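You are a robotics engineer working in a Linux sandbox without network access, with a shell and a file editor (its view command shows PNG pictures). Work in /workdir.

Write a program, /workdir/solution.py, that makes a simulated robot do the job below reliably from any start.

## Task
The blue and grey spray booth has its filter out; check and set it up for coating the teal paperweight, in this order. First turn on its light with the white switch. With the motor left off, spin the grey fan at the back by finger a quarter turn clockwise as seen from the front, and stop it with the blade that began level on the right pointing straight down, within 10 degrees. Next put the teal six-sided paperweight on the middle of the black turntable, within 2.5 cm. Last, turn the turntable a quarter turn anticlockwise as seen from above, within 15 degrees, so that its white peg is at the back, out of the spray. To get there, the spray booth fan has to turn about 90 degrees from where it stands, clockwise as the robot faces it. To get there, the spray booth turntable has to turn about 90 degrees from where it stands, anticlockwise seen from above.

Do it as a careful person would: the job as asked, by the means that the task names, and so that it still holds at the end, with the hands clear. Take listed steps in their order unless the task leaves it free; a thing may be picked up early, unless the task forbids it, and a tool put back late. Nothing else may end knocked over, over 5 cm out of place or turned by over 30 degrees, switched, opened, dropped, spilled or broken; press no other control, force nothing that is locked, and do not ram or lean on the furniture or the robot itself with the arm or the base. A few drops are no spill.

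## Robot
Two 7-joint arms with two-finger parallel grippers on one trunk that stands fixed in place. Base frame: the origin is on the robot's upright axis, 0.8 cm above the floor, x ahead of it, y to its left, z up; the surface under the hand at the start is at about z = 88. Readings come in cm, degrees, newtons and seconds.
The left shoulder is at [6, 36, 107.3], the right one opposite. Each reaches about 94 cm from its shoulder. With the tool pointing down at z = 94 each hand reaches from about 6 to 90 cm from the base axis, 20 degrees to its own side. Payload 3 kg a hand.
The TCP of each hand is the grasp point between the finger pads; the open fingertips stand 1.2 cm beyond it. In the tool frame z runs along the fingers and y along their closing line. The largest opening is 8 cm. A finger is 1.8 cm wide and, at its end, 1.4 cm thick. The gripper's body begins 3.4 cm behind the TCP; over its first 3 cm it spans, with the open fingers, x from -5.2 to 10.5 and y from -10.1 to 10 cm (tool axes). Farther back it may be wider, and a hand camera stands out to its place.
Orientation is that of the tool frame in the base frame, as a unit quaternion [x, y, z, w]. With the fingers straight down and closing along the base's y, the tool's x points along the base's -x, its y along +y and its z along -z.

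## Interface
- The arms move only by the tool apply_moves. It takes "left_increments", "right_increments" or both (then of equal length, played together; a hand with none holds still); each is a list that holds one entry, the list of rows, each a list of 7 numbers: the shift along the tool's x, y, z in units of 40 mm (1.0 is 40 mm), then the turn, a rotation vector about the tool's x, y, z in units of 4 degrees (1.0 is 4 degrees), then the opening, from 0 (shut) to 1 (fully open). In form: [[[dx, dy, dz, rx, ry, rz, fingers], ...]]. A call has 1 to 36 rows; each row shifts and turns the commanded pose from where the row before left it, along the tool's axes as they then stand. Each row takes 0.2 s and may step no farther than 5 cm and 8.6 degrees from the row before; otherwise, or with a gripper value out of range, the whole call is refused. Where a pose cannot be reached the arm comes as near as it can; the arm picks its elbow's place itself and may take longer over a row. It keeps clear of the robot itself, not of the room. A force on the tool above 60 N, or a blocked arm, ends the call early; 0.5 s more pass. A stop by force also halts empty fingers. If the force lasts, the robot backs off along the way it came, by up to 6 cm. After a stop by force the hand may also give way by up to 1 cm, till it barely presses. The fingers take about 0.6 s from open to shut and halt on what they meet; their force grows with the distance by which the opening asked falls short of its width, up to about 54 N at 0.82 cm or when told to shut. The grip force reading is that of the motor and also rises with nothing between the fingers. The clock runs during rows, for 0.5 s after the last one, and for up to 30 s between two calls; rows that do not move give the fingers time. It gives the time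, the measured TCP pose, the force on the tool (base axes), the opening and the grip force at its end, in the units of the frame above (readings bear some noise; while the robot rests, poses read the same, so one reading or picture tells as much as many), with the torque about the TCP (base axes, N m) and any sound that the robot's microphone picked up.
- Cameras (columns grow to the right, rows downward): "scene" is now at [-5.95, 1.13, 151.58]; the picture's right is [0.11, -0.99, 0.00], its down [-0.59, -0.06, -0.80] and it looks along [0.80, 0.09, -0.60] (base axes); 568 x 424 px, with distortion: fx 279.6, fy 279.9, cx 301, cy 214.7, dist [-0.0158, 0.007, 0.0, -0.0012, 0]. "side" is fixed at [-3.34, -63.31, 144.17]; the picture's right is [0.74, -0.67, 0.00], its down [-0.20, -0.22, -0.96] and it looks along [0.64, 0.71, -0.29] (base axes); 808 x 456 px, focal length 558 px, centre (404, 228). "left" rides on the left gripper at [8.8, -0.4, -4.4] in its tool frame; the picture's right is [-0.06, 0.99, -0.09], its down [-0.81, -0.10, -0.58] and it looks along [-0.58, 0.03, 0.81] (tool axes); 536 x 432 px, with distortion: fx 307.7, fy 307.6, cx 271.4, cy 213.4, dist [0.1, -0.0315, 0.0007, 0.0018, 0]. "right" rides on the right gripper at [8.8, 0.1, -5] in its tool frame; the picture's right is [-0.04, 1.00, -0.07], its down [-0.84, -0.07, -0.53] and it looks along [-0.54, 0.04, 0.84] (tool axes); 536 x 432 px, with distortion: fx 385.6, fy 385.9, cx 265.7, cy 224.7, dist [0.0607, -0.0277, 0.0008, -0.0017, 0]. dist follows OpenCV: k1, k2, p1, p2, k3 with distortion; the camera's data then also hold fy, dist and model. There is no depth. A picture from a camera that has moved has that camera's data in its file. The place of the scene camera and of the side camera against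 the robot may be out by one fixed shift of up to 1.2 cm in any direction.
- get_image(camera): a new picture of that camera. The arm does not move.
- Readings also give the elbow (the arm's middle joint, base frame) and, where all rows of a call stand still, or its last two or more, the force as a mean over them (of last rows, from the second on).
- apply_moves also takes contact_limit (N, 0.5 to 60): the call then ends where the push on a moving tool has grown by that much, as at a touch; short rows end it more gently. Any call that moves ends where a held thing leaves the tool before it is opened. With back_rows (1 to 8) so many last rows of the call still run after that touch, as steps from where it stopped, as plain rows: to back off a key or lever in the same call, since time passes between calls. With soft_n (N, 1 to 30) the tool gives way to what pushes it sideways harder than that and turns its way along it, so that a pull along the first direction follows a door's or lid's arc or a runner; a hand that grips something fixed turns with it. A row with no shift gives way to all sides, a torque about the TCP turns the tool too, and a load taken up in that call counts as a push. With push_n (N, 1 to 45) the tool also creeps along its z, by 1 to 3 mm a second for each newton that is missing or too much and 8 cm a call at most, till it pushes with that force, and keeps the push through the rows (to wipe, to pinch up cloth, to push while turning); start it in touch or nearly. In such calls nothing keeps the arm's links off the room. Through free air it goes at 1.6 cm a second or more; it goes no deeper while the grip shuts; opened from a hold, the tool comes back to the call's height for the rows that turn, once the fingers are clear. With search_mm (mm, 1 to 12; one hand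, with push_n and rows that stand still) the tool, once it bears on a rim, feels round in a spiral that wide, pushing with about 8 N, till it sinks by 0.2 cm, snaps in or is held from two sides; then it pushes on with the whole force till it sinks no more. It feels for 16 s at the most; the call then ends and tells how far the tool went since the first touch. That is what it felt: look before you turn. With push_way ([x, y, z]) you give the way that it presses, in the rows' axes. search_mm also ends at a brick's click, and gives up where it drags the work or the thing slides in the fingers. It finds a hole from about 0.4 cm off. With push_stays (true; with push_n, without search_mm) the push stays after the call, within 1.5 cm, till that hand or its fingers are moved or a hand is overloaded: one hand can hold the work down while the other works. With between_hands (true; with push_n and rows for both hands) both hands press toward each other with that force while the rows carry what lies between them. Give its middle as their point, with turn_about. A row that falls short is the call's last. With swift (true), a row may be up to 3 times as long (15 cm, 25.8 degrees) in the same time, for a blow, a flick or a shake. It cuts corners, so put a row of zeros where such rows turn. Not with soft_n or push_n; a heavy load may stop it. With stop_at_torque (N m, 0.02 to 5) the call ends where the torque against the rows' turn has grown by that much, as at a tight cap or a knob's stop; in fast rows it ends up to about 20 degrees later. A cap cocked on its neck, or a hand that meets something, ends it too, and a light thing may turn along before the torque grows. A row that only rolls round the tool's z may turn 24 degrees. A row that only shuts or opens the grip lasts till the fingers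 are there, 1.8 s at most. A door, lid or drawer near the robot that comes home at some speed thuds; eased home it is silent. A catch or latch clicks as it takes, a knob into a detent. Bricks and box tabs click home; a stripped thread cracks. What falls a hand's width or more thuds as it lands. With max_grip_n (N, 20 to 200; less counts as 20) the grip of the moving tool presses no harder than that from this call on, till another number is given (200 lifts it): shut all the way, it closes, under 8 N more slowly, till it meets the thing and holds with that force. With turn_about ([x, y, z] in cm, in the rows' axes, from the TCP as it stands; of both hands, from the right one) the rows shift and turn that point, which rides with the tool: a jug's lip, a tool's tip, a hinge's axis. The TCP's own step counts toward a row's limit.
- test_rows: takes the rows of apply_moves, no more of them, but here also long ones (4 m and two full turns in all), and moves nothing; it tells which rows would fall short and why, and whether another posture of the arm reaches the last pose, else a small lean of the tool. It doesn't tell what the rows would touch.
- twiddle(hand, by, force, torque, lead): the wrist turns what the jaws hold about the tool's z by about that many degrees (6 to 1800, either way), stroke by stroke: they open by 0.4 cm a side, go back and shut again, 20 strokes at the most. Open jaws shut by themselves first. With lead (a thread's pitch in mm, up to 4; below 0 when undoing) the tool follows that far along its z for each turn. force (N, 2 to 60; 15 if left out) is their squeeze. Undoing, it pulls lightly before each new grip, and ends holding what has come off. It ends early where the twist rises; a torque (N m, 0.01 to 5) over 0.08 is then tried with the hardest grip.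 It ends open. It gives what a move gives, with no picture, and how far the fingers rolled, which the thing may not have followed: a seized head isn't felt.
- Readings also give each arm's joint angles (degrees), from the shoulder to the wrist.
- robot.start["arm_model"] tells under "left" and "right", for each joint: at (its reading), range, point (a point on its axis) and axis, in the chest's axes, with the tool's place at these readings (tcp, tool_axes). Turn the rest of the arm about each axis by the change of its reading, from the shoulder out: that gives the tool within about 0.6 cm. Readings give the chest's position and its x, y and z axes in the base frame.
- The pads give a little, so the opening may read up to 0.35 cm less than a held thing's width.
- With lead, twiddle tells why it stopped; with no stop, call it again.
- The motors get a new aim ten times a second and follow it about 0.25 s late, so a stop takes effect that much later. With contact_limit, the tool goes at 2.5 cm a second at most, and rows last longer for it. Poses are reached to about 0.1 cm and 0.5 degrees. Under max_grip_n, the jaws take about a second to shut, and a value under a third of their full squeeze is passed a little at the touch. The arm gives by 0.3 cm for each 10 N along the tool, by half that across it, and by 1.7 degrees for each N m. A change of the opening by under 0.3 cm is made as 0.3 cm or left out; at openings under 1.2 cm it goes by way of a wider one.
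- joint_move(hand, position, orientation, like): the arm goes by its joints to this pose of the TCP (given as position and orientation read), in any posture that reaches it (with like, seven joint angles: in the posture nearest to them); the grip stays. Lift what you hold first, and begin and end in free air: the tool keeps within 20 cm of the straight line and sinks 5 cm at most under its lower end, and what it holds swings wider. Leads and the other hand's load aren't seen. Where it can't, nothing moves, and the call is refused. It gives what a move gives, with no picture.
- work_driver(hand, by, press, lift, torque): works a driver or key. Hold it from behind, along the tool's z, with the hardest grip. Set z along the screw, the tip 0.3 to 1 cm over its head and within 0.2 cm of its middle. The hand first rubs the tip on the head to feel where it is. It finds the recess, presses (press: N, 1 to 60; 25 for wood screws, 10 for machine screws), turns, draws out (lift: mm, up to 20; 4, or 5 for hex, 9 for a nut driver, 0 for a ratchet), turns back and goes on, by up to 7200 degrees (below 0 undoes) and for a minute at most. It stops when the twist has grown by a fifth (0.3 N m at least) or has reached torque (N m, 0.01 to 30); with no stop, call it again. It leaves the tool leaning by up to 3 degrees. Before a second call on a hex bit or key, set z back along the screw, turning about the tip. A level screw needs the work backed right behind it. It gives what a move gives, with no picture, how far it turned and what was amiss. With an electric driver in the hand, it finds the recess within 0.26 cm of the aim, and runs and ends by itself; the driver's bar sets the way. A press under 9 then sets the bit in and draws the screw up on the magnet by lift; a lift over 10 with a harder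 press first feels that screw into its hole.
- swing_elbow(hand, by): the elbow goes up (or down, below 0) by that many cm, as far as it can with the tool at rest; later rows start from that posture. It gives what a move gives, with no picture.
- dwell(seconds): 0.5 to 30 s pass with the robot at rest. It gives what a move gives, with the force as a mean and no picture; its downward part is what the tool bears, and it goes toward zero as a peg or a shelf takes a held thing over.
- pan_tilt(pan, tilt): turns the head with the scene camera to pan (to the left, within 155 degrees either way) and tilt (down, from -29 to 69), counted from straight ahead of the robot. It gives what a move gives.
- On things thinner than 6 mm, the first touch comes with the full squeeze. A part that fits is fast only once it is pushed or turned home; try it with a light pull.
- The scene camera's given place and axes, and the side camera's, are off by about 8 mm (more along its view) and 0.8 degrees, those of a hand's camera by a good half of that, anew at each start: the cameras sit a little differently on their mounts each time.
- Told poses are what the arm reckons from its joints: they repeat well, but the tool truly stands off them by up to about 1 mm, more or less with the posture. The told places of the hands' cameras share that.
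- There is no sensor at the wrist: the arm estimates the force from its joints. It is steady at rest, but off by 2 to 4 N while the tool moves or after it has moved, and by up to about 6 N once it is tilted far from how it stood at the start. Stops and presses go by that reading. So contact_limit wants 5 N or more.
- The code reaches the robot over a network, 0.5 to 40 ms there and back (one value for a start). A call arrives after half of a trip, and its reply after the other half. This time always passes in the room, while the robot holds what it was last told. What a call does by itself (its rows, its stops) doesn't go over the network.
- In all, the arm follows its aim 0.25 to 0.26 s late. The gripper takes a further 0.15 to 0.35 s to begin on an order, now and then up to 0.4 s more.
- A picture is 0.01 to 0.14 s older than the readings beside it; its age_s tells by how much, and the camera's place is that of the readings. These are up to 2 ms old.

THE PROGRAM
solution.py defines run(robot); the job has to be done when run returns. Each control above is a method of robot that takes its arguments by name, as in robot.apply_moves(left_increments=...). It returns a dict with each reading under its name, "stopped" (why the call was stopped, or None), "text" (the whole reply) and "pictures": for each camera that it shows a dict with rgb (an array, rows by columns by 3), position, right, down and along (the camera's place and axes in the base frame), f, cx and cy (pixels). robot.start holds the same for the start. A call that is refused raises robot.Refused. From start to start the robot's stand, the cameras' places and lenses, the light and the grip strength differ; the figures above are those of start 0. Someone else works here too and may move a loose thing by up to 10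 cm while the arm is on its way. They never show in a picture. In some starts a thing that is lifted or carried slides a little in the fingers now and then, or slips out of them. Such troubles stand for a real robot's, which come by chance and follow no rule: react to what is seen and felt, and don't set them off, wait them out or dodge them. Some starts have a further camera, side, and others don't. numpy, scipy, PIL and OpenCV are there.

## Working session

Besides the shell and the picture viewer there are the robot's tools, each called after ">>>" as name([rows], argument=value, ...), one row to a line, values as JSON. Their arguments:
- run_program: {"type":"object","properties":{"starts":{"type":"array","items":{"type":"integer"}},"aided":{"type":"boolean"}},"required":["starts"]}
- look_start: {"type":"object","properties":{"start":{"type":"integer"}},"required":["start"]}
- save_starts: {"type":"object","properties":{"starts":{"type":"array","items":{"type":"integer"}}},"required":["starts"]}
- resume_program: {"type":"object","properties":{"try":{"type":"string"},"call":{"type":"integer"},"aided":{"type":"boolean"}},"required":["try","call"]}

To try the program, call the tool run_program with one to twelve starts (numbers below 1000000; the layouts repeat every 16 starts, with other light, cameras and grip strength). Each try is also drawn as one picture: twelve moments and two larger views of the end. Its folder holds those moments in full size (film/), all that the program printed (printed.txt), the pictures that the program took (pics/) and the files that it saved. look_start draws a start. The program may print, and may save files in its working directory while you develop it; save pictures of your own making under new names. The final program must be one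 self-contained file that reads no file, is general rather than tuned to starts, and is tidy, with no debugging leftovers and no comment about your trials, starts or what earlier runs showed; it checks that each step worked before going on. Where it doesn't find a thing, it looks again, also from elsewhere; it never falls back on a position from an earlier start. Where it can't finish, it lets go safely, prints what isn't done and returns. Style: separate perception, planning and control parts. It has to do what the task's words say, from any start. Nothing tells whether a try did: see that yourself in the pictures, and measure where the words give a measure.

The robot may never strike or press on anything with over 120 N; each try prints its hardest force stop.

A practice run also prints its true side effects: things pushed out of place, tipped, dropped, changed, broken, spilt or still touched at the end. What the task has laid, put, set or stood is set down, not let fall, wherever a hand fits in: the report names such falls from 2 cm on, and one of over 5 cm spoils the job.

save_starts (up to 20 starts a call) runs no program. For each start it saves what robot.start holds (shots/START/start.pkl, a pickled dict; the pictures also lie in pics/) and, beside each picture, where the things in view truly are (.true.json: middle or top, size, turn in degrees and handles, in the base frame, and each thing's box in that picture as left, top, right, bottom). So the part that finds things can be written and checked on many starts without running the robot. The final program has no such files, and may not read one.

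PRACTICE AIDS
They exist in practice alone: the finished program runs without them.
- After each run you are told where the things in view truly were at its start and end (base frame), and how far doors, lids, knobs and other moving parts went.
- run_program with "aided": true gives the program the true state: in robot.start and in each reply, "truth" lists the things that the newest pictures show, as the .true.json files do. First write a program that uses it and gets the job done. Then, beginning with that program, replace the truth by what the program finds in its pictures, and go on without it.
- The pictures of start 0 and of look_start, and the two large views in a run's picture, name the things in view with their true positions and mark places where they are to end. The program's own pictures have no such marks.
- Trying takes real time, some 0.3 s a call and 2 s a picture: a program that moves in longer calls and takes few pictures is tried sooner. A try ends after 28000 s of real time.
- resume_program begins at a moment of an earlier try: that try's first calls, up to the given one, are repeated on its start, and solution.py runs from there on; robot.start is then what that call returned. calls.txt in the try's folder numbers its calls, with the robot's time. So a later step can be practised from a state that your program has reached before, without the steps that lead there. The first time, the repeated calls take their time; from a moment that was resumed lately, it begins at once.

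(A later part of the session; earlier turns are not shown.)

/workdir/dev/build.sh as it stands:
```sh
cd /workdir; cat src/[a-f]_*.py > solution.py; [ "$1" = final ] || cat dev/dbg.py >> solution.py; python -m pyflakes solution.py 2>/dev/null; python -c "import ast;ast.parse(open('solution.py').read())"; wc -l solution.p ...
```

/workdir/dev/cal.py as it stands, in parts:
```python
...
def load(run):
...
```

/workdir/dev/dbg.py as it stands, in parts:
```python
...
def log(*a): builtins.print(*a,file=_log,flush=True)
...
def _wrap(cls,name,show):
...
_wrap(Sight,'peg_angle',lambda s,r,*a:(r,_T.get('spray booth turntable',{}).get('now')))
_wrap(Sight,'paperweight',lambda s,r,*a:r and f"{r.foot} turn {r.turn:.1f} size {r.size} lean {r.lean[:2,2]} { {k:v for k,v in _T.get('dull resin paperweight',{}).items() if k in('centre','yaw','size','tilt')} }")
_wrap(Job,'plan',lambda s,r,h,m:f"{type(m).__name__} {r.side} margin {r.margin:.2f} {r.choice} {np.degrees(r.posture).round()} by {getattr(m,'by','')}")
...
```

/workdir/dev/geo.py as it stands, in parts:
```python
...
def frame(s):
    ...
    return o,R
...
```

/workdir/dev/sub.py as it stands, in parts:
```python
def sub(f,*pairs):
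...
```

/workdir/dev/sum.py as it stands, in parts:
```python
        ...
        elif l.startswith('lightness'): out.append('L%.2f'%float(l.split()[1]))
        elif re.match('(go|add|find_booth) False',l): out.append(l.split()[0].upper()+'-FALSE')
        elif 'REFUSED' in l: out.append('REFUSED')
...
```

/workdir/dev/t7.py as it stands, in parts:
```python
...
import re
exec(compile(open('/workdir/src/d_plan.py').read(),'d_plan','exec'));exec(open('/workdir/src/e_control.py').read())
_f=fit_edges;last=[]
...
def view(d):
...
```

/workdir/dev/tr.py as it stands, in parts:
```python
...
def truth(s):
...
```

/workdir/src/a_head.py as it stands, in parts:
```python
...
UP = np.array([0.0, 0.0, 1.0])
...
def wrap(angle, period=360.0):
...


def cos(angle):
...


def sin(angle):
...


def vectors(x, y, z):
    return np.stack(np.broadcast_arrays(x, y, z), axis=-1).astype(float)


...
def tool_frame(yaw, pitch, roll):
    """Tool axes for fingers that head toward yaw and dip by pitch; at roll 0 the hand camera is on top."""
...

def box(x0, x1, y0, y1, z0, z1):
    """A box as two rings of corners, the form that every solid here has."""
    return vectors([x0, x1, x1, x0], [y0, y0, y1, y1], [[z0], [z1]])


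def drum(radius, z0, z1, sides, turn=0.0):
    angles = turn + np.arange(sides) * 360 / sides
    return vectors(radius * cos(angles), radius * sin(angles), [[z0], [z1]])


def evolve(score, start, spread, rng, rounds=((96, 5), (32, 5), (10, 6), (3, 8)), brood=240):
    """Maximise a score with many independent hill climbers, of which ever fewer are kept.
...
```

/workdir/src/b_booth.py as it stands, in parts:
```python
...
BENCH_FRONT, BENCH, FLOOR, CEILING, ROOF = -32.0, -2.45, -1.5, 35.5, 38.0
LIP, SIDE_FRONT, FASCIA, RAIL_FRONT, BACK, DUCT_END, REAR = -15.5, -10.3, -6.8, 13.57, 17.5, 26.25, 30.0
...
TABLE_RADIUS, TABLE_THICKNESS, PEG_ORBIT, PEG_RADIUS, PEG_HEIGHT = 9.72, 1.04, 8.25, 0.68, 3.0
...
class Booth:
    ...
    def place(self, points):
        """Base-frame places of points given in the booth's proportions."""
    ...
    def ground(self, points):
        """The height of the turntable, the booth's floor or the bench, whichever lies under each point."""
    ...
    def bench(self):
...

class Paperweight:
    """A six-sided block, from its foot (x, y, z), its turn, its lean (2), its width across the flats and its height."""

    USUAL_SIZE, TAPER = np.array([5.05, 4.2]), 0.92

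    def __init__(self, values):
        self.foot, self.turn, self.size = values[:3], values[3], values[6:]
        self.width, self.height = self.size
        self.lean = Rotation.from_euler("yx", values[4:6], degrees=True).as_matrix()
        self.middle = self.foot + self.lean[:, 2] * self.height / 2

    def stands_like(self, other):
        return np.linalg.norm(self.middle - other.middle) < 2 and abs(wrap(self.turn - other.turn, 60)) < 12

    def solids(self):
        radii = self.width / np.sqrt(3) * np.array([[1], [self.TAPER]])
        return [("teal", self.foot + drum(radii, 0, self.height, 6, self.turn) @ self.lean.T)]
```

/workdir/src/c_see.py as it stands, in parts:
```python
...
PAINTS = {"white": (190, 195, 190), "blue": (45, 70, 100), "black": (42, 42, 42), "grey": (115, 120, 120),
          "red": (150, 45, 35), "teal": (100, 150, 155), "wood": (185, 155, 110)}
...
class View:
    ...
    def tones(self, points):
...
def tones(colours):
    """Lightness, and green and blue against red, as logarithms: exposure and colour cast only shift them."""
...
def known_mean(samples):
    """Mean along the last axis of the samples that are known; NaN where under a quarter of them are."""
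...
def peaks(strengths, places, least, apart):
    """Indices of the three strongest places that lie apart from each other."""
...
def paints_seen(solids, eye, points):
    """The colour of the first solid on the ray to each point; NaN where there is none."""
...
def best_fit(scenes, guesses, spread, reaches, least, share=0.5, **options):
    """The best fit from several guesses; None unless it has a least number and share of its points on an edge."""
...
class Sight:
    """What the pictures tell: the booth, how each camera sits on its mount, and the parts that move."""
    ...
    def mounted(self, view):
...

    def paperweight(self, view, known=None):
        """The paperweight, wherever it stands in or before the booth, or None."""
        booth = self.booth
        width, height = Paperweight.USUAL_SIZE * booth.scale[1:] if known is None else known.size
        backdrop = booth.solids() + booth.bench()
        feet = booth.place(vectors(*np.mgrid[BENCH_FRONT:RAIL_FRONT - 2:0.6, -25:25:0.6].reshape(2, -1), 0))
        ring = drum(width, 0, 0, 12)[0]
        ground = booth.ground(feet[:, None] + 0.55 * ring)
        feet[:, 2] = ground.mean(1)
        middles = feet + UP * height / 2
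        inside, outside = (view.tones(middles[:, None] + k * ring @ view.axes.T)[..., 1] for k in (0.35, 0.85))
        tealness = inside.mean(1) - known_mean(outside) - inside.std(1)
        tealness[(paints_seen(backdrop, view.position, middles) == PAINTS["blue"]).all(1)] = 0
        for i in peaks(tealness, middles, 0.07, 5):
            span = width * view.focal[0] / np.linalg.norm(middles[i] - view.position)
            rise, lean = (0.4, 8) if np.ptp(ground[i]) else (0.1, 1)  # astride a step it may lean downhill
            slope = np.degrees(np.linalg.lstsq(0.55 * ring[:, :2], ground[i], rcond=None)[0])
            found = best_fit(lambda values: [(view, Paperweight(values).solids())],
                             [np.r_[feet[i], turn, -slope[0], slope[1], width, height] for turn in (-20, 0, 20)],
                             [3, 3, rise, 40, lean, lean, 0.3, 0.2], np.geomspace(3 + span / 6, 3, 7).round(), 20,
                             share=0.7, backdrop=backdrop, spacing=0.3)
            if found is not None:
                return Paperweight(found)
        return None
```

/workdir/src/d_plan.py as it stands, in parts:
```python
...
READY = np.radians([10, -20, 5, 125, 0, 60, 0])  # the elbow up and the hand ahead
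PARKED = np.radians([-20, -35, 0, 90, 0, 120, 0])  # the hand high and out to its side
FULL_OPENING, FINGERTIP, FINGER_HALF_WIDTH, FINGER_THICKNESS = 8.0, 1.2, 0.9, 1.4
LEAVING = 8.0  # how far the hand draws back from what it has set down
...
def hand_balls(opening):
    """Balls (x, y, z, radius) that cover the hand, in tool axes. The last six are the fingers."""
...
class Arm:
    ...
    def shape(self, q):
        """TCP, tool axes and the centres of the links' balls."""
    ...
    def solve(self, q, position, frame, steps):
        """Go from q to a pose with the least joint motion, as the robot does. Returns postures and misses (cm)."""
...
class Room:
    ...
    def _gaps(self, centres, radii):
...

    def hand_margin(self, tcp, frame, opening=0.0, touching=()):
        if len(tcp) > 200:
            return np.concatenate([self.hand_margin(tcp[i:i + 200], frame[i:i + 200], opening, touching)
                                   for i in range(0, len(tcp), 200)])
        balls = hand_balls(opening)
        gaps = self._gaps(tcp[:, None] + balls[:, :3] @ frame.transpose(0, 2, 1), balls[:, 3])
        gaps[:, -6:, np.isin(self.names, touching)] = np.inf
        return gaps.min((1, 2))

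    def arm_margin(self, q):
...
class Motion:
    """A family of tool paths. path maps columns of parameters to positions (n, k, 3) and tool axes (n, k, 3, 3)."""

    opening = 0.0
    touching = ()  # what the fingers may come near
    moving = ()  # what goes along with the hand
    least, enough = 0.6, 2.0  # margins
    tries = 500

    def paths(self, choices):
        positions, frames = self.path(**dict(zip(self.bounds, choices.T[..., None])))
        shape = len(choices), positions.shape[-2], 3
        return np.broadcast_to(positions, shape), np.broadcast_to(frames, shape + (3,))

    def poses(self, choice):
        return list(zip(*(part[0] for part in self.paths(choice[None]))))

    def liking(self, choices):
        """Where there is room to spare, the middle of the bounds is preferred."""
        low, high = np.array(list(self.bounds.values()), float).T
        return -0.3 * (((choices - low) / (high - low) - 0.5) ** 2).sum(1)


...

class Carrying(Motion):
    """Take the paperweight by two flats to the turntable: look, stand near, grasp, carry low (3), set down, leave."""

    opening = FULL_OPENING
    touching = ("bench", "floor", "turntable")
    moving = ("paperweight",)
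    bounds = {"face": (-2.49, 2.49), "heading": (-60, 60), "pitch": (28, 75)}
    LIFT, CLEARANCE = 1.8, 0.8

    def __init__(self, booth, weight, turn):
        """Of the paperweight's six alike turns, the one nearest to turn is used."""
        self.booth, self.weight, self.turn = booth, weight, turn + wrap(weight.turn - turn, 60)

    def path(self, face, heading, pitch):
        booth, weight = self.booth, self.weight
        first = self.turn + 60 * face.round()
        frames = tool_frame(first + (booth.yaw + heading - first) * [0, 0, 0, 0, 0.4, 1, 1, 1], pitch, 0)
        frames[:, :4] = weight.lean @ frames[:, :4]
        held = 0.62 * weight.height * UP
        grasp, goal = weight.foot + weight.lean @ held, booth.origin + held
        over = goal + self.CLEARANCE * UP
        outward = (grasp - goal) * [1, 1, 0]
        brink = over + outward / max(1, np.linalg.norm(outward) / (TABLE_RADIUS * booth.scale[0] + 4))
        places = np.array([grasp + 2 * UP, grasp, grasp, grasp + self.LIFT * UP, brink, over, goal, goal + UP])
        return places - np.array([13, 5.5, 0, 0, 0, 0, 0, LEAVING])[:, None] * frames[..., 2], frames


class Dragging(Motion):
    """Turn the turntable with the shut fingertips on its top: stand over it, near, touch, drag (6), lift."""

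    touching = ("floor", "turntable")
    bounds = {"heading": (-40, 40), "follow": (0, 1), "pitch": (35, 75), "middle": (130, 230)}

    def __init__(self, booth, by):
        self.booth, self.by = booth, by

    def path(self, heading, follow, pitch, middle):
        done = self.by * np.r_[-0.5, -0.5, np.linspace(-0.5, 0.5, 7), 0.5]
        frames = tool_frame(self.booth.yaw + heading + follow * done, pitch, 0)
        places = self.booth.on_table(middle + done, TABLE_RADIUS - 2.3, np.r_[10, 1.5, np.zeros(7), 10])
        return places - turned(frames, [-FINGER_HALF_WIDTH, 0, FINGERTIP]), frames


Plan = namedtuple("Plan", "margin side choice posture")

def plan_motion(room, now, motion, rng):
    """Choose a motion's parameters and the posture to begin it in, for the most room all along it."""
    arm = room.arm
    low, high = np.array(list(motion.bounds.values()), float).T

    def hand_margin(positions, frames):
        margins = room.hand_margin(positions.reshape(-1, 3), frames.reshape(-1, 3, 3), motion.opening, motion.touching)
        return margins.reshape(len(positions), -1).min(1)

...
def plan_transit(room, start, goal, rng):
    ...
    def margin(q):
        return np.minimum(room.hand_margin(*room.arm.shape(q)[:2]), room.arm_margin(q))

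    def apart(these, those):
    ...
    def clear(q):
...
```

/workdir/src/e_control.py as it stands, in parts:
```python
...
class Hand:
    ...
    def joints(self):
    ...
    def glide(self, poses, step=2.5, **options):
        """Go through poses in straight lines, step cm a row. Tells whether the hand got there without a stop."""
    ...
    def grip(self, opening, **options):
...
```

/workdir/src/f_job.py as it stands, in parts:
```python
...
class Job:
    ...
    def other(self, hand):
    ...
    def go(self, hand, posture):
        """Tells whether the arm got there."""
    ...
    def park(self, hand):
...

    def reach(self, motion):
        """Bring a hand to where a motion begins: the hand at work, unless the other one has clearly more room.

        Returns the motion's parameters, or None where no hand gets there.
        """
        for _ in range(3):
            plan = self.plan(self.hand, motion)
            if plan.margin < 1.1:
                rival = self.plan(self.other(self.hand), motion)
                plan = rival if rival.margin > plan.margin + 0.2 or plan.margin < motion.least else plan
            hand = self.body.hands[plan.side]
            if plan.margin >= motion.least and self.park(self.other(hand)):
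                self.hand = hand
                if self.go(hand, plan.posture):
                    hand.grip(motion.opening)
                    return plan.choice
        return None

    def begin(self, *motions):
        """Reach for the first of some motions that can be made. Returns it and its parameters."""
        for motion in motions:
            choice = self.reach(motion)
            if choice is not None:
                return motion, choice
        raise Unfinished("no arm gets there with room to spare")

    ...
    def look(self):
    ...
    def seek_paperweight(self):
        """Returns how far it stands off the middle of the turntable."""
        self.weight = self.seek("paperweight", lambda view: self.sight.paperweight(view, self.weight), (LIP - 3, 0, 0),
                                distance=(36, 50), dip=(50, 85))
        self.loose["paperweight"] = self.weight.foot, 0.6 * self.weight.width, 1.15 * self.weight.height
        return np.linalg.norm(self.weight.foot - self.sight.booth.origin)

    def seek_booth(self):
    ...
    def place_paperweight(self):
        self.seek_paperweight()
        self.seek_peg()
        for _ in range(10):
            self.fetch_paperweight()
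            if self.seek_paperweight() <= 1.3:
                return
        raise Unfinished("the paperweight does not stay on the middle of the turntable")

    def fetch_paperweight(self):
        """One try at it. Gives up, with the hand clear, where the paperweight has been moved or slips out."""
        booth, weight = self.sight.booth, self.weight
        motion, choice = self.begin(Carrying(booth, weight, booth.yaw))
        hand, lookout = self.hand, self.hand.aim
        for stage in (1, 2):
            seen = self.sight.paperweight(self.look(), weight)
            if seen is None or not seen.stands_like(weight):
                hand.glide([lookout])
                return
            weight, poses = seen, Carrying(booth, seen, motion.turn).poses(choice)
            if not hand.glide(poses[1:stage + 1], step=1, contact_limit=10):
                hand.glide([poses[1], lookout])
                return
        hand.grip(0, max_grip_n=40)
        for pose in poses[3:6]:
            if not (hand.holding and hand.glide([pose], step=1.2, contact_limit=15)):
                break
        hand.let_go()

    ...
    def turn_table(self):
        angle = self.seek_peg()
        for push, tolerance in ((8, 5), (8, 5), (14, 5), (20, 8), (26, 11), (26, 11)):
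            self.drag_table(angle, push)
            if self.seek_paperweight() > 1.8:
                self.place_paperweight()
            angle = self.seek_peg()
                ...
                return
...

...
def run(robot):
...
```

View /workdir/dev/m1.png

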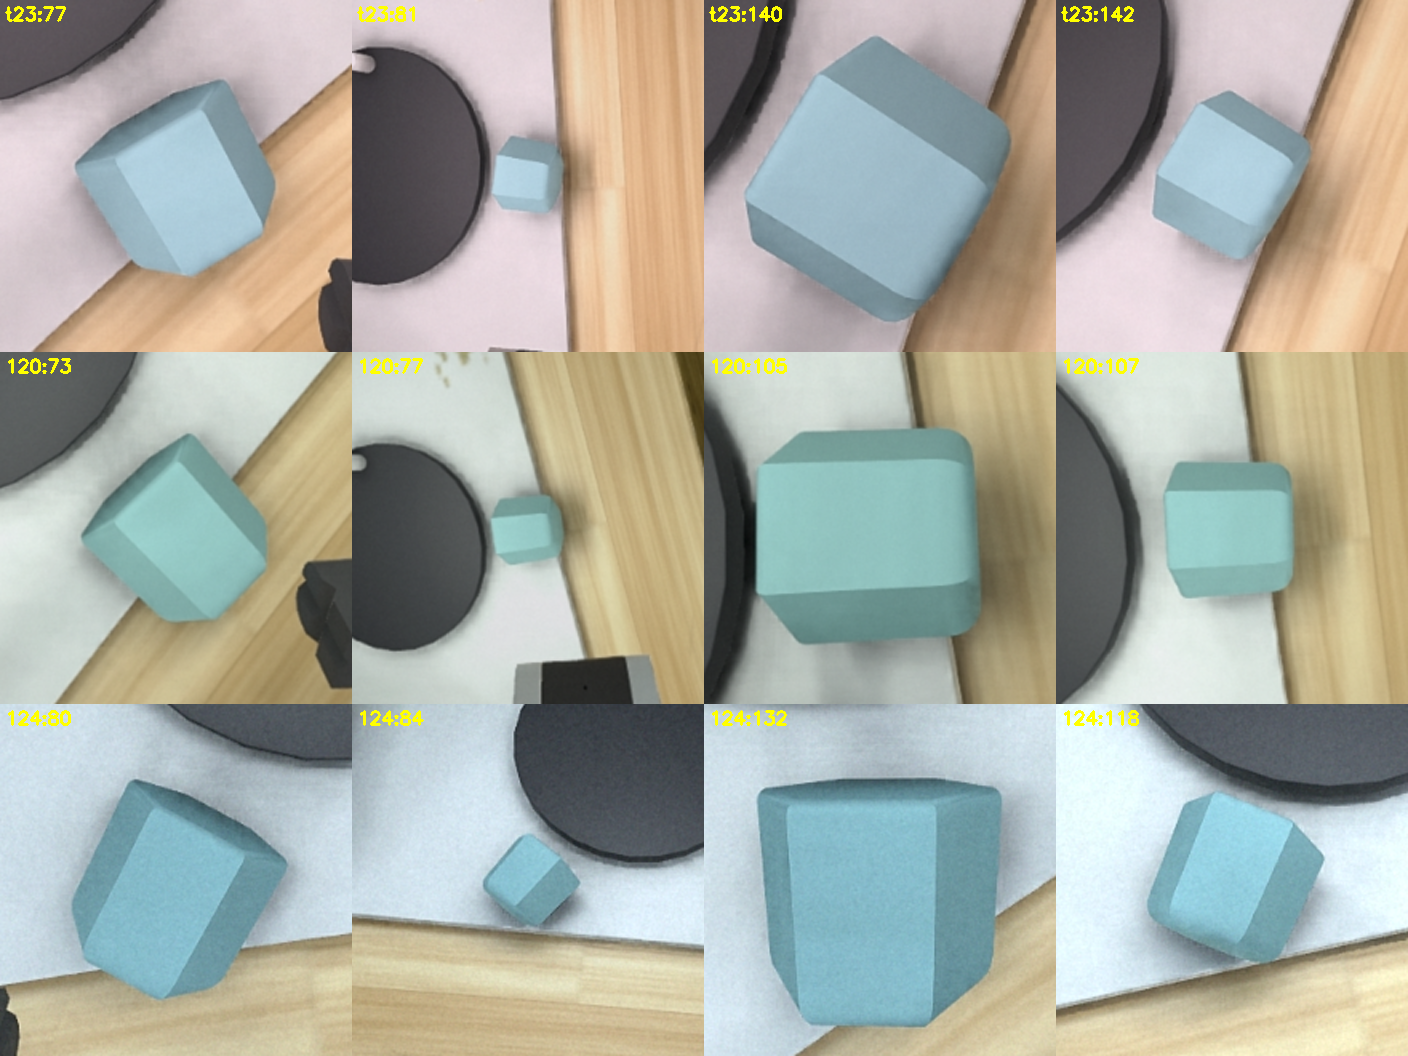

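```bash
cd /workdir && cp -r src src_015 && python - <<'E'
import sys;sys.path.insert(0,'dev')
from sub import sub
def cut(f,a,b,new):
    s=open(f).read();i=s.index(a);j=s.index(b,i) if b else len(s);open(f,'w').write(s[:i]+new+s[j:])
cut('src/b_booth.py','class Paperweight:',None,'''class Paperweight:
    """A six-sided block with a rounded top.

    Its values: the foot (x, y, z) under its middle, its turn about its own axis, its tilt (a level rotation
    vector), its width across the flats and its height.
    """

    USUAL_SIZE = np.array([5.05, 4.6])
    PROFILE = ((1.0, -0.5), (0.92, 0.42), (0.8, 0.5))  # width and level of three rings, as shares of its size

    def __init__(self, values):
        self.foot, self.turn, self.size = values[:3], values[3], values[6:]
        self.width, self.height = self.size
        self.tilt = np.hypot(*values[4:6])
        self.lean = Rotation.from_rotvec([*values[4:6], 0], degrees=True).as_matrix()
        self.axis = self.lean[:, 2]
        rings = np.array([ring(width / np.sqrt(3), z, 6, self.turn) for width, z in self.PROFILE * self.size])
        rings = rings @ self.lean.T
        self.middle = self.foot - rings[..., 2].min() * UP
        self.rings = self.middle + rings

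    def stands_like(self, other):
        return np.linalg.norm(self.middle - other.middle) < 2 and self.axis @ other.axis > cos(25)

    def solids(self):
        return [("teal", self.rings[:2]), ("teal", self.rings[1:])]


''')
sub('src/a_head.py','''def drum(radius, z0, z1, sides, turn=0.0):
    angles = turn + np.arange(sides) * 360 / sides
    return vectors(radius * cos(angles), radius * sin(angles), [[z0], [z1]])
''','''def ring(radius, z, sides, turn=0.0):
    angles = turn + np.arange(sides) * 360 / sides
    return vectors(radius * cos(angles), radius * sin(angles), z)


def drum(radius, z0, z1, sides):
    return ring(radius, [[z0], [z1]], sides)
''','''def vectors(x, y, z):''','''def heading_of(v):
    return np.degrees(np.arctan2(v[1], v[0]))


def vectors(x, y, z):''')
cut('src/c_see.py','    def paperweight(self, view, known=None):',None,'''    def paperweight(self, view, known=None):
        """The paperweight, wherever it is in or before the booth, or None."""
        booth = self.booth
        size = Paperweight.USUAL_SIZE * booth.scale[1:] if known is None else known.size
        backdrop = booth.solids() + booth.bench()
        for foot in self._teal_spots(view, size, backdrop):
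            span = size[0] * view.focal[0] / np.linalg.norm(foot - view.position)
            for stances, tilt, share in self._stances(foot, size[0]):
                found = best_fit(lambda values: [(view, Paperweight(values).solids())],
                                 [np.r_[stance, size] for stance in stances], [3, 3, 0.1, 40, tilt, tilt, 0.3, 0.2],
                                 np.geomspace(3 + span / 6, 3, 7).round(), 20, share, backdrop=backdrop, spacing=0.3)
                if found is not None:
                    return Paperweight(found)
        return None

    def _teal_spots(self, view, size, backdrop):
        """Places on the ground over which a patch of the paperweight's size is greener than its surroundings."""
        feet = self.booth.place(vectors(*np.mgrid[BENCH_FRONT:RAIL_FRONT - 2:0.6, -25:25:0.6].reshape(2, -1), 0))
        feet[:, 2] = self.booth.ground(feet)
        middles, around = feet + UP * size[1] / 2, ring(size[0], 0, 12) @ view.axes.T
        inside, outside = (view.tones(middles[:, None] + k * around)[..., 1] for k in (0.35, 0.85))
        tealness = inside.mean(1) - known_mean(outside) - inside.std(1)
        tealness[(paints_seen(backdrop, view.position, middles) == PAINTS["blue"]).all(1)] = 0
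        return feet[peaks(tealness, middles, 0.07, 5)]

    def _stances(self, foot, width):
        """Guesses of how the paperweight rests at a place, the doubt in their tilt and the share that has to fit.

        It is upright where that fits well. Else it may lean on a step, or lie as it falls off one: top outward.
        """
        upright = [np.r_[foot, turn, 0, 0] for turn in (-20, 0, 20)]
        yield upright, 1, 0.85
        outward = heading_of(foot - self.booth.origin)
        tilts = [(turn, tilt, outward) for turn in (-20, 0, 20) for tilt in (0, 20)]
        tilts += [(way + 30, 90, way) for way in outward + np.array([-30, 0, 30])]
        levels = np.unique(self.booth.ground(foot + ring(0.55 * width, 0, 12)))
        yield [np.r_[foot[:2], level, turn, -tilt * sin(way), tilt * cos(way)]
               for level in levels for turn, tilt, way in tilts], 8, 0.72


''')

sub('src/d_plan.py','''    def hand_margin(self, tcp, frame, opening=0.0, touching=()):
        if len(tcp) > 200:
            return np.concatenate([self.hand_margin(tcp[i:i + 200], frame[i:i + 200], opening, touching)
                                   for i in range(0, len(tcp), 200)])
        balls = hand_balls(opening)
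        gaps = self._gaps(tcp[:, None] + balls[:, :3] @ frame.transpose(0, 2, 1), balls[:, 3])
        gaps[:, -6:, np.isin(self.names, touching)] = np.inf
''','''    def hand_margin(self, tcp, frame, motion):
        if len(tcp) > 200:
            return np.concatenate([self.hand_margin(tcp[i:i + 200], frame[i:i + 200], motion)
                                   for i in range(0, len(tcp), 200)])
        balls = hand_balls(motion.opening)
        gaps = self._gaps(tcp[:, None] + balls[:, :3] @ frame.transpose(0, 2, 1), balls[:, 3])
        gaps[:, -6:, np.isin(self.names, motion.skimming)] *= 2.5
        gaps[:, -6:, np.isin(self.names, motion.touching)] = np.inf
''','''    touching = ()  # what the fingers may come near
''','''    touching = ()  # what the fingers may touch
    skimming = ()  # what they may come close to
''','''    def liking(self, choices):
        """Where''','''    def dense_paths(self, choices):
        """The paths, with further poses between those that lie far apart."""
        positions, frames = self.paths(choices)
        lengths = np.linalg.norm(np.diff(positions[0], axis=0), axis=1)
        stations = np.concatenate([[0], *(np.linspace(k, k + 1, 2 + int(cm / 5))[1:] for k, cm in enumerate(lengths))])
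        shares = np.maximum(0, 1 - np.abs(stations[:, None] - np.arange(len(lengths) + 1)))
        blend = np.einsum("mk,nkij->nmij", shares, frames)
        return shares @ positions, 1.5 * blend - 0.5 * blend @ blend.swapaxes(2, 3) @ blend

    def liking(self, choices):
        """Where''','room.hand_margin(*room.arm.shape(q)[:2]), room','room.hand_margin(*room.arm.shape(q)[:2], Motion()), room')
cut('src/d_plan.py','class Carrying(Motion):','class Dragging(Motion):','''class Carrying(Motion):
    """Take the paperweight by two flats to the turntable: look, stand near, grasp, carry low (3), set down, leave."""

    opening = FULL_OPENING
    skimming = ("bench", "floor", "turntable", "peg")
    moving = ("paperweight",)
    bounds = {"face": (-2.49, 2.49), "heading": (-60, 60), "pitch": (28, 75), "rise": (-0.06, 0.22)}
    LIFT, CLEARANCE = 1.8, 0.8
    TURNED = np.array([0, 0, 0, 0, 0.4, 1, 1, 1])
    DRAWN_BACK = np.array([13, 5.5, 0, 0, 0, 0, 0, LEAVING])[:, None]

    def __init__(self, booth, weight):
        self.booth, self.weight = booth, weight
        self.first_face = booth.yaw + wrap(weight.turn - booth.yaw, 60)

    def _places(self, between, over, goal):
        start = self.weight.middle
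        return np.array([start + 2 * UP, start, start, start + self.LIFT * UP, between, over, goal, goal + UP])

    def path(self, face, heading, pitch, rise):
        booth, weight = self.booth, self.weight
        first = self.first_face + wrap(weight.turn - self.first_face, 60) + 60 * face.round()
        leans = np.array([weight.lean] * 4 + [np.eye(3)] * 4)
        frames = leans @ tool_frame(first + (booth.yaw + heading - first) * self.TURNED, pitch, 0)
        goal = booth.origin + UP * weight.height / 2
        over = goal + self.CLEARANCE * UP
        outward = (weight.middle - goal) * [1, 1, 0]
        brink = over + outward / max(1, np.linalg.norm(outward) / (TABLE_RADIUS * booth.scale[0] + 4))
        held = rise[..., None] * weight.height * leans[..., 2]
        return self._places(brink, over, goal) + held - self.DRAWN_BACK * frames[..., 2], frames


class Righting(Carrying):
    """Take the paperweight that lies on its side by two edges, and stand it on the bench."""

    bounds = {"heading": (-40, 40), "pitch": (20, 45), "short": (0, 22)}

    def path(self, heading, pitch, short):
        booth, weight = self.booth, self.weight
        first = heading_of(-weight.axis)
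        frames = tool_frame(first + (booth.yaw + heading - first) * self.TURNED,
                            pitch + (weight.tilt - short) * self.TURNED, 0)
        goal = booth.place([LIP - 6, 0, BENCH]) + UP * weight.height / 2
        over = goal + self.LIFT * UP
        between = np.r_[goal[:2], weight.middle[2] + self.CLEARANCE]
        return self._places(between, over, goal) - self.DRAWN_BACK * frames[..., 2], frames


''')
cut('src/d_plan.py','def plan_motion(','SWEEP = ','''def hand_margins(room, motion, positions, frames):
    margins = room.hand_margin(positions.reshape(-1, 3), frames.reshape(-1, 3, 3), motion)
    return margins.reshape(len(positions), -1).min(1)


def rehearse(room, motion, q, choices):
    """Follow the paths of some choices, each from its posture. Returns the postures and the hand's and arm's margins."""
    positions, frames = motion.dense_paths(choices)
    postures, miss = [], 0
    for k in range(positions.shape[1]):
        q, short = room.arm.solve(q, positions[:, k], frames[:, k], 3 if k else 6)
        postures.append(q)
        miss = np.maximum(miss, short)
    postures = np.stack(postures, 1)
    arm_margins = room.arm_margin(postures.reshape(-1, 7)).reshape(len(q), -1).min(1)
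    margins = np.minimum([hand_margins(room, motion, positions, frames), arm_margins], motion.enough)
    return postures, margins - 2 * np.maximum(miss - 0.03, 0)


def plan_motion(room, now, motion, rng):
    """Choose a motion's parameters and the posture to begin it in, for the most room all along it."""
    arm = room.arm
    low, high = np.array(list(motion.bounds.values()), float).T

    def score(candidates):
        choices = np.clip(candidates[:, 7:], low, high)
        postures, margins = rehearse(room, motion, candidates[:, :7], choices)
        effort = 0.06 * np.linalg.norm(postures[:, 0] - now, axis=1)
        effort += 0.05 * ((postures - READY)[..., [0, 2]] ** 2).sum(2).mean(1)
        effort += 0.05 * np.linalg.norm(np.diff(postures, axis=1), axis=2).sum(1)
        return margins.min(0) + 0.1 * margins.sum(0) - effort + motion.liking(choices), np.c_[postures[:, 0], choices]

    choices = rng.uniform(low, high, (4 * motion.tries, len(low)))
    roomy = np.argsort(-np.minimum(hand_margins(room, motion, *motion.paths(choices)), motion.enough))
    choices = np.repeat(choices[roomy[:motion.tries // 4]], 4, axis=0)
    seeds = now + rng.uniform(0, 1.3, (len(choices), 1)) * rng.standard_normal((len(choices), 7))
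    positions, frames = motion.paths(choices)
    seeds, _ = arm.solve(np.clip(seeds, arm.low, arm.high), positions[:, 0], frames[:, 0], 20)
    _, best = evolve(score, np.c_[seeds, choices], np.r_[np.full(7, 0.3), (high - low) / 8], rng)
    postures, margins = rehearse(room, motion, best[:1, :7], best[:1, 7:])
    return Plan(margins.min(), arm.side, best[0, 7:], postures[0, 0])


''')
cut('src/f_job.py','    def reach(self, motion):','    def begin(self','''    def has_room(self, motion, choice):
        """Tells whether the hand at work can make a motion from the posture that its arm really has."""
        room = self.room(self.hand, PARKED, motion.moving)
        return rehearse(room, motion, self.hand.joints[None], choice[None])[1].min() >= 0.85 * motion.least

    def reach(self, motion):
        """Bring a hand to where a motion begins: the hand at work, unless the other one has clearly more room.

        Returns the motion's parameters, or None where no hand gets there.
        """
        for _ in range(4):
            plan = self.plan(self.hand, motion)
            if plan.margin < min(0.85 * motion.enough, 1.5):
                rival = self.plan(self.other(self.hand), motion)
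                plan = rival if rival.margin > plan.margin + 0.15 or plan.margin < motion.least else plan
            hand = self.body.hands[plan.side]
            if plan.margin >= motion.least and self.park(self.other(hand)):
                self.hand = hand
                if self.go(hand, plan.posture) and self.has_room(motion, plan.choice):
                    hand.grip(motion.opening)
                    return plan.choice
        return None

''')
sub('src/f_job.py','''        booth, weight = self.sight.booth, self.weight
        motion, choice = self.begin(Carrying(booth, weight, booth.yaw))
        hand, lookout = self.hand, self.hand.aim
        for stage in (1, 2):
            seen = self.sight.paperweight(self.look(), weight)
            if seen is None or not seen.stands_like(weight):
                hand.glide([lookout])
                return
            weight, poses = seen, Carrying(booth, seen, motion.turn).poses(choice)
''','''        motion, choice = self.begin((Righting if self.weight.tilt > 50 else Carrying)(self.sight.booth, self.weight))
        hand, lookout = self.hand, self.hand.aim
        for stage in (1, 2):
            motion.weight = self.sight.paperweight(self.look(), motion.weight)
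            if not (motion.weight and motion.weight.stands_like(self.weight) and self.has_room(motion, choice)):
                hand.glide([lookout])
                return
            poses = motion.poses(choice)
''','''        """Returns how far it stands off the middle of the turntable."""
''','','''1.15 * self.weight.height
        return np.linalg.norm(self.weight.foot - self.sight.booth.origin)
''','''max(self.weight.size)

    def is_placed(self, within):
        """Tells whether the paperweight stands upright on the middle of the turntable."""
        self.seek_paperweight()
        return np.linalg.norm(self.weight.foot - self.sight.booth.origin) <= within and self.weight.tilt < 50
''','if self.seek_paperweight() <= 1.3:','if self.is_placed(within=1.3):','if self.seek_paperweight() > 1.8:','if not self.is_placed(within=1.8):')
open('dev/dbg.py','a').write('''_wrap(Job,'has_room',lambda s,r,m,c:f"{r} {rehearse(s.room(s.hand, PARKED, m.moving), m, s.hand.joints[None], c[None])[1].ravel()}")\n''')
sub('dev/sum.py',"(go|add|find_booth) False","(go|add|find_booth|has_room) False")
sub('dev/dbg.py','lean {r.lean[:2,2]}','tilt {r.tilt:.0f} {r.axis}')
E
cat > dev/t15.py <<'E'
from t7 import *
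from multiprocessing import Pool
def one(run):
    n=None;out=[];s=int(run.split('start')[1]);pw=truth(s%16)['dull resin paperweight'];known=None;k=0
    for l in open(run+'/log.txt'):
        m=re.match(r'\s+(\d+) img',l)
        if m: n=int(m[1])
        if l.startswith('DROP'): out.append('\n      DROP')
        if l.startswith('paperweight') and k<MAXN:
            k+=1;d=pickle.load(open(f'{run}/v{n:03d}.pkl','rb'));S=Sight();S.values=d['sight'];v=S.mounted(view(d));last.clear();w=S.paperweight(v,known);known=w or known
            if w is None: out.append('None' if 'None' not in l[:18] else '-');continue
            best=max(last,key=lambda x:int(x.split('/')[0])-.72*int(x.split('/')[1]));e=w.middle-pw['centre']
            out.append('(%s %s t%.0f s%s%s)'%(best,'e%.1f'%np.linalg.norm(e[:2]) if np.linalg.norm(e)<1 else '%.1f,%.1f,%.1f'%tuple(w.middle),w.tilt,'%.1f,%.1f'%tuple(w.size-np.array(pw['size'])[[0,2]]),'*' if len(last)>3 else ''))
    return run[-12:]+' '+' '.join(out)
MAXN=int(sys.argv[1])
with Pool() as p:
    for l in p.imap(one,sys.argv[2:]): print(l)
E
cd dev; time OMP_NUM_THREADS=1 python t15.py 10 ../runs/01[45]_*
```

```text
014_start102 - (117/117 e0.1 t0 s0.1,-0.3) (118/118 e0.1 t0 s0.1,-0.3) (108/108 e0.2 t0 s0.1,-0.3) 
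      DROP (112/116 37.2,-16.1,78.4 t15 s0.1,-0.3*) (116/117 37.1,-16.2,78.4 t16 s0.1,-0.3*) (100/106 36.9,-16.2,77.9 t0 s0.4,-0.3) (108/108 53.8,-14.4,79.9 t0 s0.0,-0.3) (109/110 53.3,-14.0,79.9 t0 s0.0,-0.4)
014_start106 - (110/110 e0.2 t0 s0.0,0.1) (116/116 e0.1 t0 s-0.0,0.1) (108/108 e0.1 t0 s-0.1,0.1) 
      DROP (78/103 42.0,-6.7,79.7 t7 s0.1,0.1*) (102/117 42.0,-6.8,79.4 t0 s0.2,0.1) (114/123 42.2,-6.7,80.0 t18 s-0.1,0.1*) (104/112 41.9,-6.8,79.3 t0 s0.1,0.1) (110/120 42.0,-6.7,79.4 t0 s0.3,0.1) (105/109 42.2,-6.8,79.9 t17 s-0.0,0.0*)
014_start110 - (112/112 e0.1 t0 s-0.0,0.1) (120/120 e0.2 t0 s-0.1,0.1) (108/108 e0.2 t0 s-0.2,0.1) 
      DROP (118/128 59.5,-14.3,88.8 t0 s-0.1,0.1) (102/120 59.5,-14.2,88.8 t1 s-0.1,0.1*) (106/108 59.5,-14.3,88.8 t0 s-0.1,0.1) (131/131 72.2,-15.2,90.2 t0 s-0.1,0.1) (119/120 72.3,-15.1,90.2 t0 s-0.1,0.0)
014_start111 - (121/121 e0.0 t0 s-0.0,0.0) (128/130 e0.1 t0 s-0.1,0.0) (120/120 e0.1 t0 s-0.1,0.0) 
      DROP (128/128 42.1,2.8,85.4 t0 s-0.0,-0.0) (106/118 42.1,2.8,86.2 t22 s-0.2,-0.0*) (120/120 42.1,2.8,85.3 t0 s-0.1,-0.0) (120/120 55.6,3.8,86.7 t0 s-0.1,-0.0) (129/130 55.6,3.9,86.7 t0 s-0.1,-0.1)
/014_start97 - (111/111 e0.2 t0 s0.1,-0.3) (118/118 e0.1 t0 s0.0,-0.3) (108/108 e0.0 t0 s0.0,-0.3) 
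      DROP (95/99 41.8,-5.8,83.1 t96 s0.0,-0.2*) (76/83 41.3,-5.8,83.2 t90 s0.1,-0.3*) (82/84 41.7,-5.8,83.1 t91 s0.0,-0.3*) (82/82 41.8,-5.8,83.1 t94 s-0.0,-0.2*) (82/85 42.0,-5.9,82.3 t90 s0.2,-0.1*) (84/86 41.9,-5.8,82.3 t90 s0.2,-0.1*)
/014_start99 - (133/133 e0.1 t0 s-0.0,0.0) (128/128 e0.2 t0 s-0.1,-0.0) - (107/124 46.9,-7.4,85.6 t0 s-0.1,-0.0) (112/124 46.7,-7.4,85.6 t0 s-0.1,-0.0) (100/108 46.7,-7.4,85.6 t0 s-0.1,-0.0) 
      DROP (114/128 55.9,-10.1,87.2 t16 s0.0,-0.0*) (101/120 55.9,-10.1,88.4 t11 s-0.2,-0.0*) (123/128 56.0,-10.1,87.4 t21 s-0.1,0.0*)
015_start102 - (111/111 e0.0 t0 s0.1,-0.3) (118/118 e0.2 t0 s0.1,-0.3) (108/108 e0.2 t0 s0.0,-0.3) 
      DROP (96/107 42.0,-15.5,79.3 t17 s0.1,-0.3*) (102/116 42.0,-15.7,79.1 t9 s0.1,-0.3*) (99/116 41.8,-15.6,78.7 t0 s0.2,-0.3) (101/108 41.9,-15.6,79.3 t13 s0.0,-0.2*) (124/141 41.9,-15.6,79.2 t12 s0.1,-0.2*) (111/124 41.8,-15.6,79.1 t10 s0.1,-0.2*)
015_start120 - (135/135 e0.1 t0 s0.0,-0.3) (134/134 e0.2 t0 s0.0,-0.3) (120/120 e0.1 t0 s-0.1,-0.3) 
      DROP (73/81 47.2,-7.3,99.6 t95 s0.0,-0.3*) (86/111 47.7,-7.3,98.9 t8 s0.8,-0.2*) (108/134 47.2,-7.0,100.0 t12 s0.3,-0.2*) (88/96 47.2,-7.4,98.7 t94 s0.3,-0.0*) (94/97 47.3,-7.2,98.7 t94 s0.3,0.0*) (108/109 47.3,-7.0,98.8 t94 s0.3,0.1*)
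015_start124 - (125/125 e0.0 t0 s-0.0,-0.1) (134/134 e0.2 t0 s-0.1,-0.1) - (108/108 46.7,5.5,100.4 t0 s-0.0,-0.2) (134/134 46.6,5.5,100.4 t0 s-0.1,-0.2) (120/120 46.6,5.5,100.4 t0 s-0.1,-0.2) 
      DROP (117/117 55.6,1.2,101.6 t95 s-0.0,-0.2*) (67/84 55.9,1.2,100.7 t91 s0.1,-0.2*) (72/85 55.7,1.2,100.9 t90 s0.4,-0.2*)
/015_start23 - (117/117 e0.2 t0 s0.0,0.1) (120/120 e0.1 t0 s-0.0,0.1) (108/108 e0.1 t0 s-0.1,0.0) 
      DROP (74/84 47.0,3.3,87.5 t95 s-0.0,-0.1*) - (81/111 46.9,3.2,88.0 t18 s0.6,-0.1*) (79/89 47.0,3.4,86.8 t91 s0.2,-0.1*) (82/89 47.0,3.4,86.8 t91 s0.2,-0.1*) (68/89 47.5,3.3,86.8 t10 s0.5,0.0*)
/015_start27 - (133/133 e0.1 t0 s0.0,0.1) (128/128 e0.1 t0 s-0.0,0.1) (120/120 e0.0 t0 s-0.1,0.0) 
      DROP (112/130 55.7,2.2,85.9 t0 s0.0,0.1) (98/122 55.6,2.1,85.9 t2 s0.0,0.1*) (102/116 55.7,2.1,85.1 t2 s0.3,0.1*) (120/120 68.5,3.3,87.3 t0 s-0.1,0.1) (126/128 68.6,3.5,87.3 t0 s-0.1,0.0)
/015_start97 - (127/127 e0.2 t0 s0.1,-0.3) (118/118 e0.1 t0 s0.0,-0.3) (108/108 e0.1 t0 s0.0,-0.3) 
      DROP (120/126 43.1,-6.5,82.8 t0 s0.1,-0.3) (89/104 43.4,-6.6,82.1 t3 s0.2,-0.2*) (104/106 43.2,-6.5,82.8 t0 s0.1,-0.3) (97/111 43.2,-6.5,82.8 t0 s0.0,-0.2) (103/115 43.2,-6.5,83.0 t30 s0.0,-0.2*) (106/108 43.2,-6.6,82.8 t0 s0.0,-0.2)
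real	0m27.315s
user	0m50.867s
sys	0m0.477s
```

```bash
cd /workdir && python - <<'E'
import sys;sys.path.insert(0,'dev')
from sub import sub
open('dev/sub.py','a').write('''def cut(f,a,b,new):
    s=open(f).read();i=s.index(a);j=s.index(b,i) if b else len(s);open(f,'w').write(s[:i]+new+s[j:])
''')
def cut(f,a,b,new):
    s=open(f).read();i=s.index(a);j=s.index(b,i) if b else len(s);open(f,'w').write(s[:i]+new+s[j:])
sub('src/b_booth.py','[("teal", self.rings[:2]), ("teal", self.rings[1:])]','[("teal", self.rings)]')
sub('src/a_head.py','A box as two rings of corners, the form that every solid here has.','A box as rings of corners, the form that every solid here has.')
sub('src/c_see.py','''.reshape(2, -1)
            edges += [*zip(index.flat, np.roll(index, 1, 1).flat), *zip(*index)]''','''.reshape(len(rings), -1)
            edges += [*zip(index.flat, np.roll(index, 1, 1).flat), *zip(index[:-1].flat, index[1:].flat)]''',
'''            for stances, tilt, share in self._stances(foot, size[0]):
                found = best_fit(lambda values: [(view, Paperweight(values).solids())],
                                 [np.r_[stance, size] for stance in stances], [3, 3, 0.1, 40, tilt, tilt, 0.3, 0.2],
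''','''            for stances, spread, share in self._stances(foot):
                found = best_fit(lambda values: [(view, Paperweight(values).solids())],
                                 [np.r_[stance, size] for stance in stances], np.r_[spread, doubt * size],
''','''        size = Paperweight.USUAL_SIZE * booth.scale[1:] if known is None else known.size
''','''        size, doubt = (known.size, 0.005) if known else (Paperweight.USUAL_SIZE * booth.scale[1:], 0.05)
''')
cut('src/c_see.py','    def _stances(',None,'''    def _stances(self, foot):
        """Guesses of how the paperweight rests at a place, their spread and the share of its outline that must fit.

        It is upright where that fits well. Else it may lean on a step, or lie as it falls off one: top outward.
        """
        yield [np.r_[foot, turn, 0, 0] for turn in (-20, 0, 20)], (3, 3, 0.1, 40, 1, 1), 0.93
        outward = heading_of(foot - self.booth.origin)
        tilts = [(turn, tilt, outward) for turn in (-20, 0, 20) for tilt in (0, 20)]
        tilts += [(way + 30, 92, way) for way in outward + np.array([-30, 0, 30])]
        stances = [np.r_[foot, turn, -tilt * sin(way), tilt * cos(way)] for turn, tilt, way in tilts]
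        yield stances, (3, 3, 0.5, 40, 8, 8), 0.72


''')
sub('dev/t15.py',"known=w or known","known=w or known")
E
cd dev; time OMP_NUM_THREADS=1 python t15.py 13 ../runs/01[45]_*
```

```text
014_start102 - (85/85 e0.1 t0 s0.1,-0.3) (62/62 e0.1 t0 s0.1,-0.3) (54/54 e0.2 t0 s0.1,-0.3) 
      DROP (78/81 37.2,-16.1,78.4 t15 s0.1,-0.3*) (80/81 37.1,-16.2,78.4 t15 s0.1,-0.3*) (85/89 36.8,-16.2,78.5 t4 s0.1,-0.3*) (54/54 53.8,-14.4,79.9 t0 s0.1,-0.3) (70/72 53.3,-14.0,79.9 t0 s0.1,-0.3)
014_start106 - (83/83 e0.2 t0 s0.0,0.1) (82/82 e0.1 t0 s0.0,0.1) (54/54 e0.1 t0 s-0.0,0.1) 
      DROP (64/81 41.9,-6.7,80.0 t12 s-0.0,0.1*) (71/81 42.2,-6.7,80.1 t18 s-0.0,0.1*) (71/77 42.2,-6.8,79.8 t18 s-0.0,0.1*) (78/82 41.9,-6.7,79.7 t3 s-0.0,0.1*) (68/81 41.9,-6.7,79.9 t1 s0.0,0.1*) (71/76 42.2,-6.8,79.8 t17 s0.0,0.1*) (82/82 53.6,-6.5,80.6 t0 s-0.0,0.1) None
014_start110 - (85/85 e0.1 t0 s-0.0,0.1) (64/64 e0.2 t0 s-0.1,0.1) (54/54 e0.1 t0 s-0.1,0.1) 
      DROP (78/83 59.5,-14.3,88.8 t0 s-0.1,0.1) (75/84 59.5,-14.2,88.8 t1 s-0.1,0.1*) (53/54 59.5,-14.3,88.7 t0 s-0.1,0.1) (93/93 72.3,-15.2,90.2 t0 s-0.1,0.1) (73/76 72.3,-15.2,90.2 t1 s-0.1,0.1)
014_start111 - (91/91 e0.0 t0 s-0.0,0.0) (79/79 e0.1 t0 s-0.0,0.0) (60/60 e0.1 t0 s-0.0,0.0) 
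      DROP (89/89 42.1,2.8,85.4 t0 s-0.0,0.0) (78/89 42.1,2.8,85.4 t1 s-0.0,0.0*) (60/60 42.1,2.8,85.3 t0 s-0.0,0.0) (60/60 55.7,3.8,86.7 t0 s-0.0,0.0) (67/68 55.6,3.8,86.7 t0 s-0.1,0.0)
/014_start97 - (84/84 e0.2 t0 s0.1,-0.3) (82/82 e0.1 t0 s0.1,-0.3) (54/54 e0.0 t0 s0.1,-0.3) 
      DROP (79/83 41.7,-5.8,82.9 t98 s0.1,-0.3*) (76/83 41.4,-5.8,83.1 t90 s0.1,-0.3*) (82/84 41.7,-5.8,83.0 t91 s0.1,-0.3*) (75/84 41.8,-5.7,83.0 t91 s0.1,-0.3*) (80/83 41.8,-5.8,83.0 t91 s0.1,-0.3*) (81/84 41.7,-5.8,83.0 t91 s0.1,-0.3*) (78/84 41.8,-5.8,83.0 t91 s0.1,-0.3*) (81/84 41.8,-5.8,83.0 t91 s0.1,-0.3*) (82/83 41.7,-5.8,83.0 t91 s0.1,-0.3*)
/014_start99 - (106/106 e0.1 t1 s-0.0,0.0) (68/68 e0.2 t0 s-0.0,0.0) - (61/66 47.0,-7.4,85.5 t1 s-0.0,0.0*) (61/66 46.8,-7.4,85.5 t1 s-0.0,0.0*) (57/60 46.7,-7.4,85.5 t0 s-0.0,-0.0) 
      DROP (75/88 55.9,-10.1,87.4 t15 s-0.0,-0.0*) (71/87 56.0,-10.2,87.4 t14 s-0.0,-0.0*) (83/87 56.0,-10.1,87.3 t23 s-0.0,-0.0*) (68/68 66.7,-12.6,87.8 t0 s-0.1,-0.0) (67/68 66.6,-11.9,87.9 t0 s-0.1,-0.0)
015_start102 - (84/84 e0.0 t0 s0.1,-0.3) (82/82 e0.2 t0 s0.1,-0.3) (54/54 e0.2 t0 s0.1,-0.3) 
      DROP (76/83 42.0,-15.5,79.5 t17 s0.1,-0.3*) (75/86 41.9,-15.6,79.2 t13 s0.1,-0.3*) (75/81 42.1,-15.6,79.2 t22 s0.1,-0.3*) (73/78 42.0,-15.6,79.1 t11 s0.1,-0.3*) (71/83 42.0,-15.6,78.9 t5 s0.1,-0.3*) (73/82 41.8,-15.5,79.1 t10 s0.1,-0.3*) (72/82 41.7,-15.6,79.4 t12 s0.1,-0.3*) (64/74 42.0,-15.5,79.0 t11 s0.1,-0.3*) (70/82 41.9,-15.6,79.1 t11 s0.1,-0.3*)
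015_start120 - (100/100 e0.1 t0 s0.0,-0.3) (94/94 e0.2 t0 s0.0,-0.3) (60/60 e0.1 t0 s0.0,-0.3) 
      DROP (73/81 47.2,-7.3,99.6 t95 s0.0,-0.3*) (72/95 47.0,-7.3,99.8 t90 s0.0,-0.3*) (87/96 47.1,-7.2,99.7 t94 s0.0,-0.3*) (89/96 47.1,-7.2,99.7 t94 s0.0,-0.3*) (94/96 47.2,-7.2,99.8 t94 s0.0,-0.3*) (96/97 47.2,-7.3,99.6 t94 s0.0,-0.3*) (92/96 47.2,-7.2,99.8 t94 s0.0,-0.3*) (75/95 47.0,-7.3,99.8 t90 s0.0,-0.3*) (83/96 47.1,-7.2,99.6 t91 s0.0,-0.3*)
015_start124 - (95/95 e0.0 t0 s-0.0,-0.1) (93/93 e0.2 t0 s-0.0,-0.1) - (82/82 46.7,5.5,100.4 t0 s-0.0,-0.1) (94/94 46.6,5.5,100.4 t0 s-0.0,-0.1) (60/60 46.6,5.5,100.4 t0 s-0.1,-0.1) 
      DROP (96/96 55.6,1.2,101.6 t95 s-0.1,-0.1*) (74/96 55.5,1.2,101.6 t90 s-0.1,-0.1*) (77/103 55.4,0.9,102.1 t9 s-0.0,-0.1*) None (81/93 55.6,1.1,101.7 t94 s-0.0,-0.1*) (79/93 55.6,1.1,101.6 t94 s-0.0,-0.1*)
/015_start23 - (97/97 e0.2 t0 s0.1,0.1) (64/64 e0.1 t0 s0.0,0.1) (54/54 e0.1 t0 s0.0,0.1) 
      DROP (63/73 46.9,3.3,87.1 t94 s0.0,0.1*) - None (76/85 46.9,3.4,87.4 t94 s0.0,0.1*) (75/85 46.9,3.4,87.4 t94 s0.0,0.1*) None (78/86 46.9,3.4,87.2 t94 s0.0,0.0*) (73/86 46.9,3.4,87.3 t94 s0.0,0.0*) (61/81 47.0,3.3,87.2 t93 s0.0,0.0*)
/015_start27 - (92/92 e0.1 t0 s-0.0,0.1) (88/88 e0.1 t0 s-0.0,0.1) (60/60 e0.0 t0 s-0.0,0.1) 
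      DROP (81/88 55.7,2.2,86.0 t0 s-0.0,0.1*) (70/83 55.6,2.1,86.1 t1 s-0.0,0.1*) (69/82 55.6,2.2,85.9 t2 s-0.0,0.1*) (60/60 68.5,3.3,87.3 t0 s-0.0,0.1) (66/68 68.6,3.5,87.3 t0 s-0.0,0.1)
/015_start97 - (96/96 e0.2 t0 s0.1,-0.3) (82/82 e0.1 t0 s0.1,-0.3) (54/54 e0.1 t0 s0.1,-0.3) 
      DROP (78/81 43.1,-6.5,82.8 t0 s0.1,-0.3) (65/78 43.2,-6.5,82.8 t1 s0.1,-0.3*) (52/53 43.2,-6.5,82.8 t0 s0.1,-0.3) (70/78 43.2,-6.5,82.8 t1 s0.1,-0.3*) (70/79 43.1,-6.5,83.4 t28 s0.1,-0.3*) (53/54 43.2,-6.6,82.8 t0 s0.1,-0.3) (82/82 55.7,-8.8,84.1 t0 s0.0,-0.3) (73/73 55.9,-9.2,84.1 t0 s0.0,-0.3)
real	0m25.520s
user	0m48.685s
sys	0m0.545s
```

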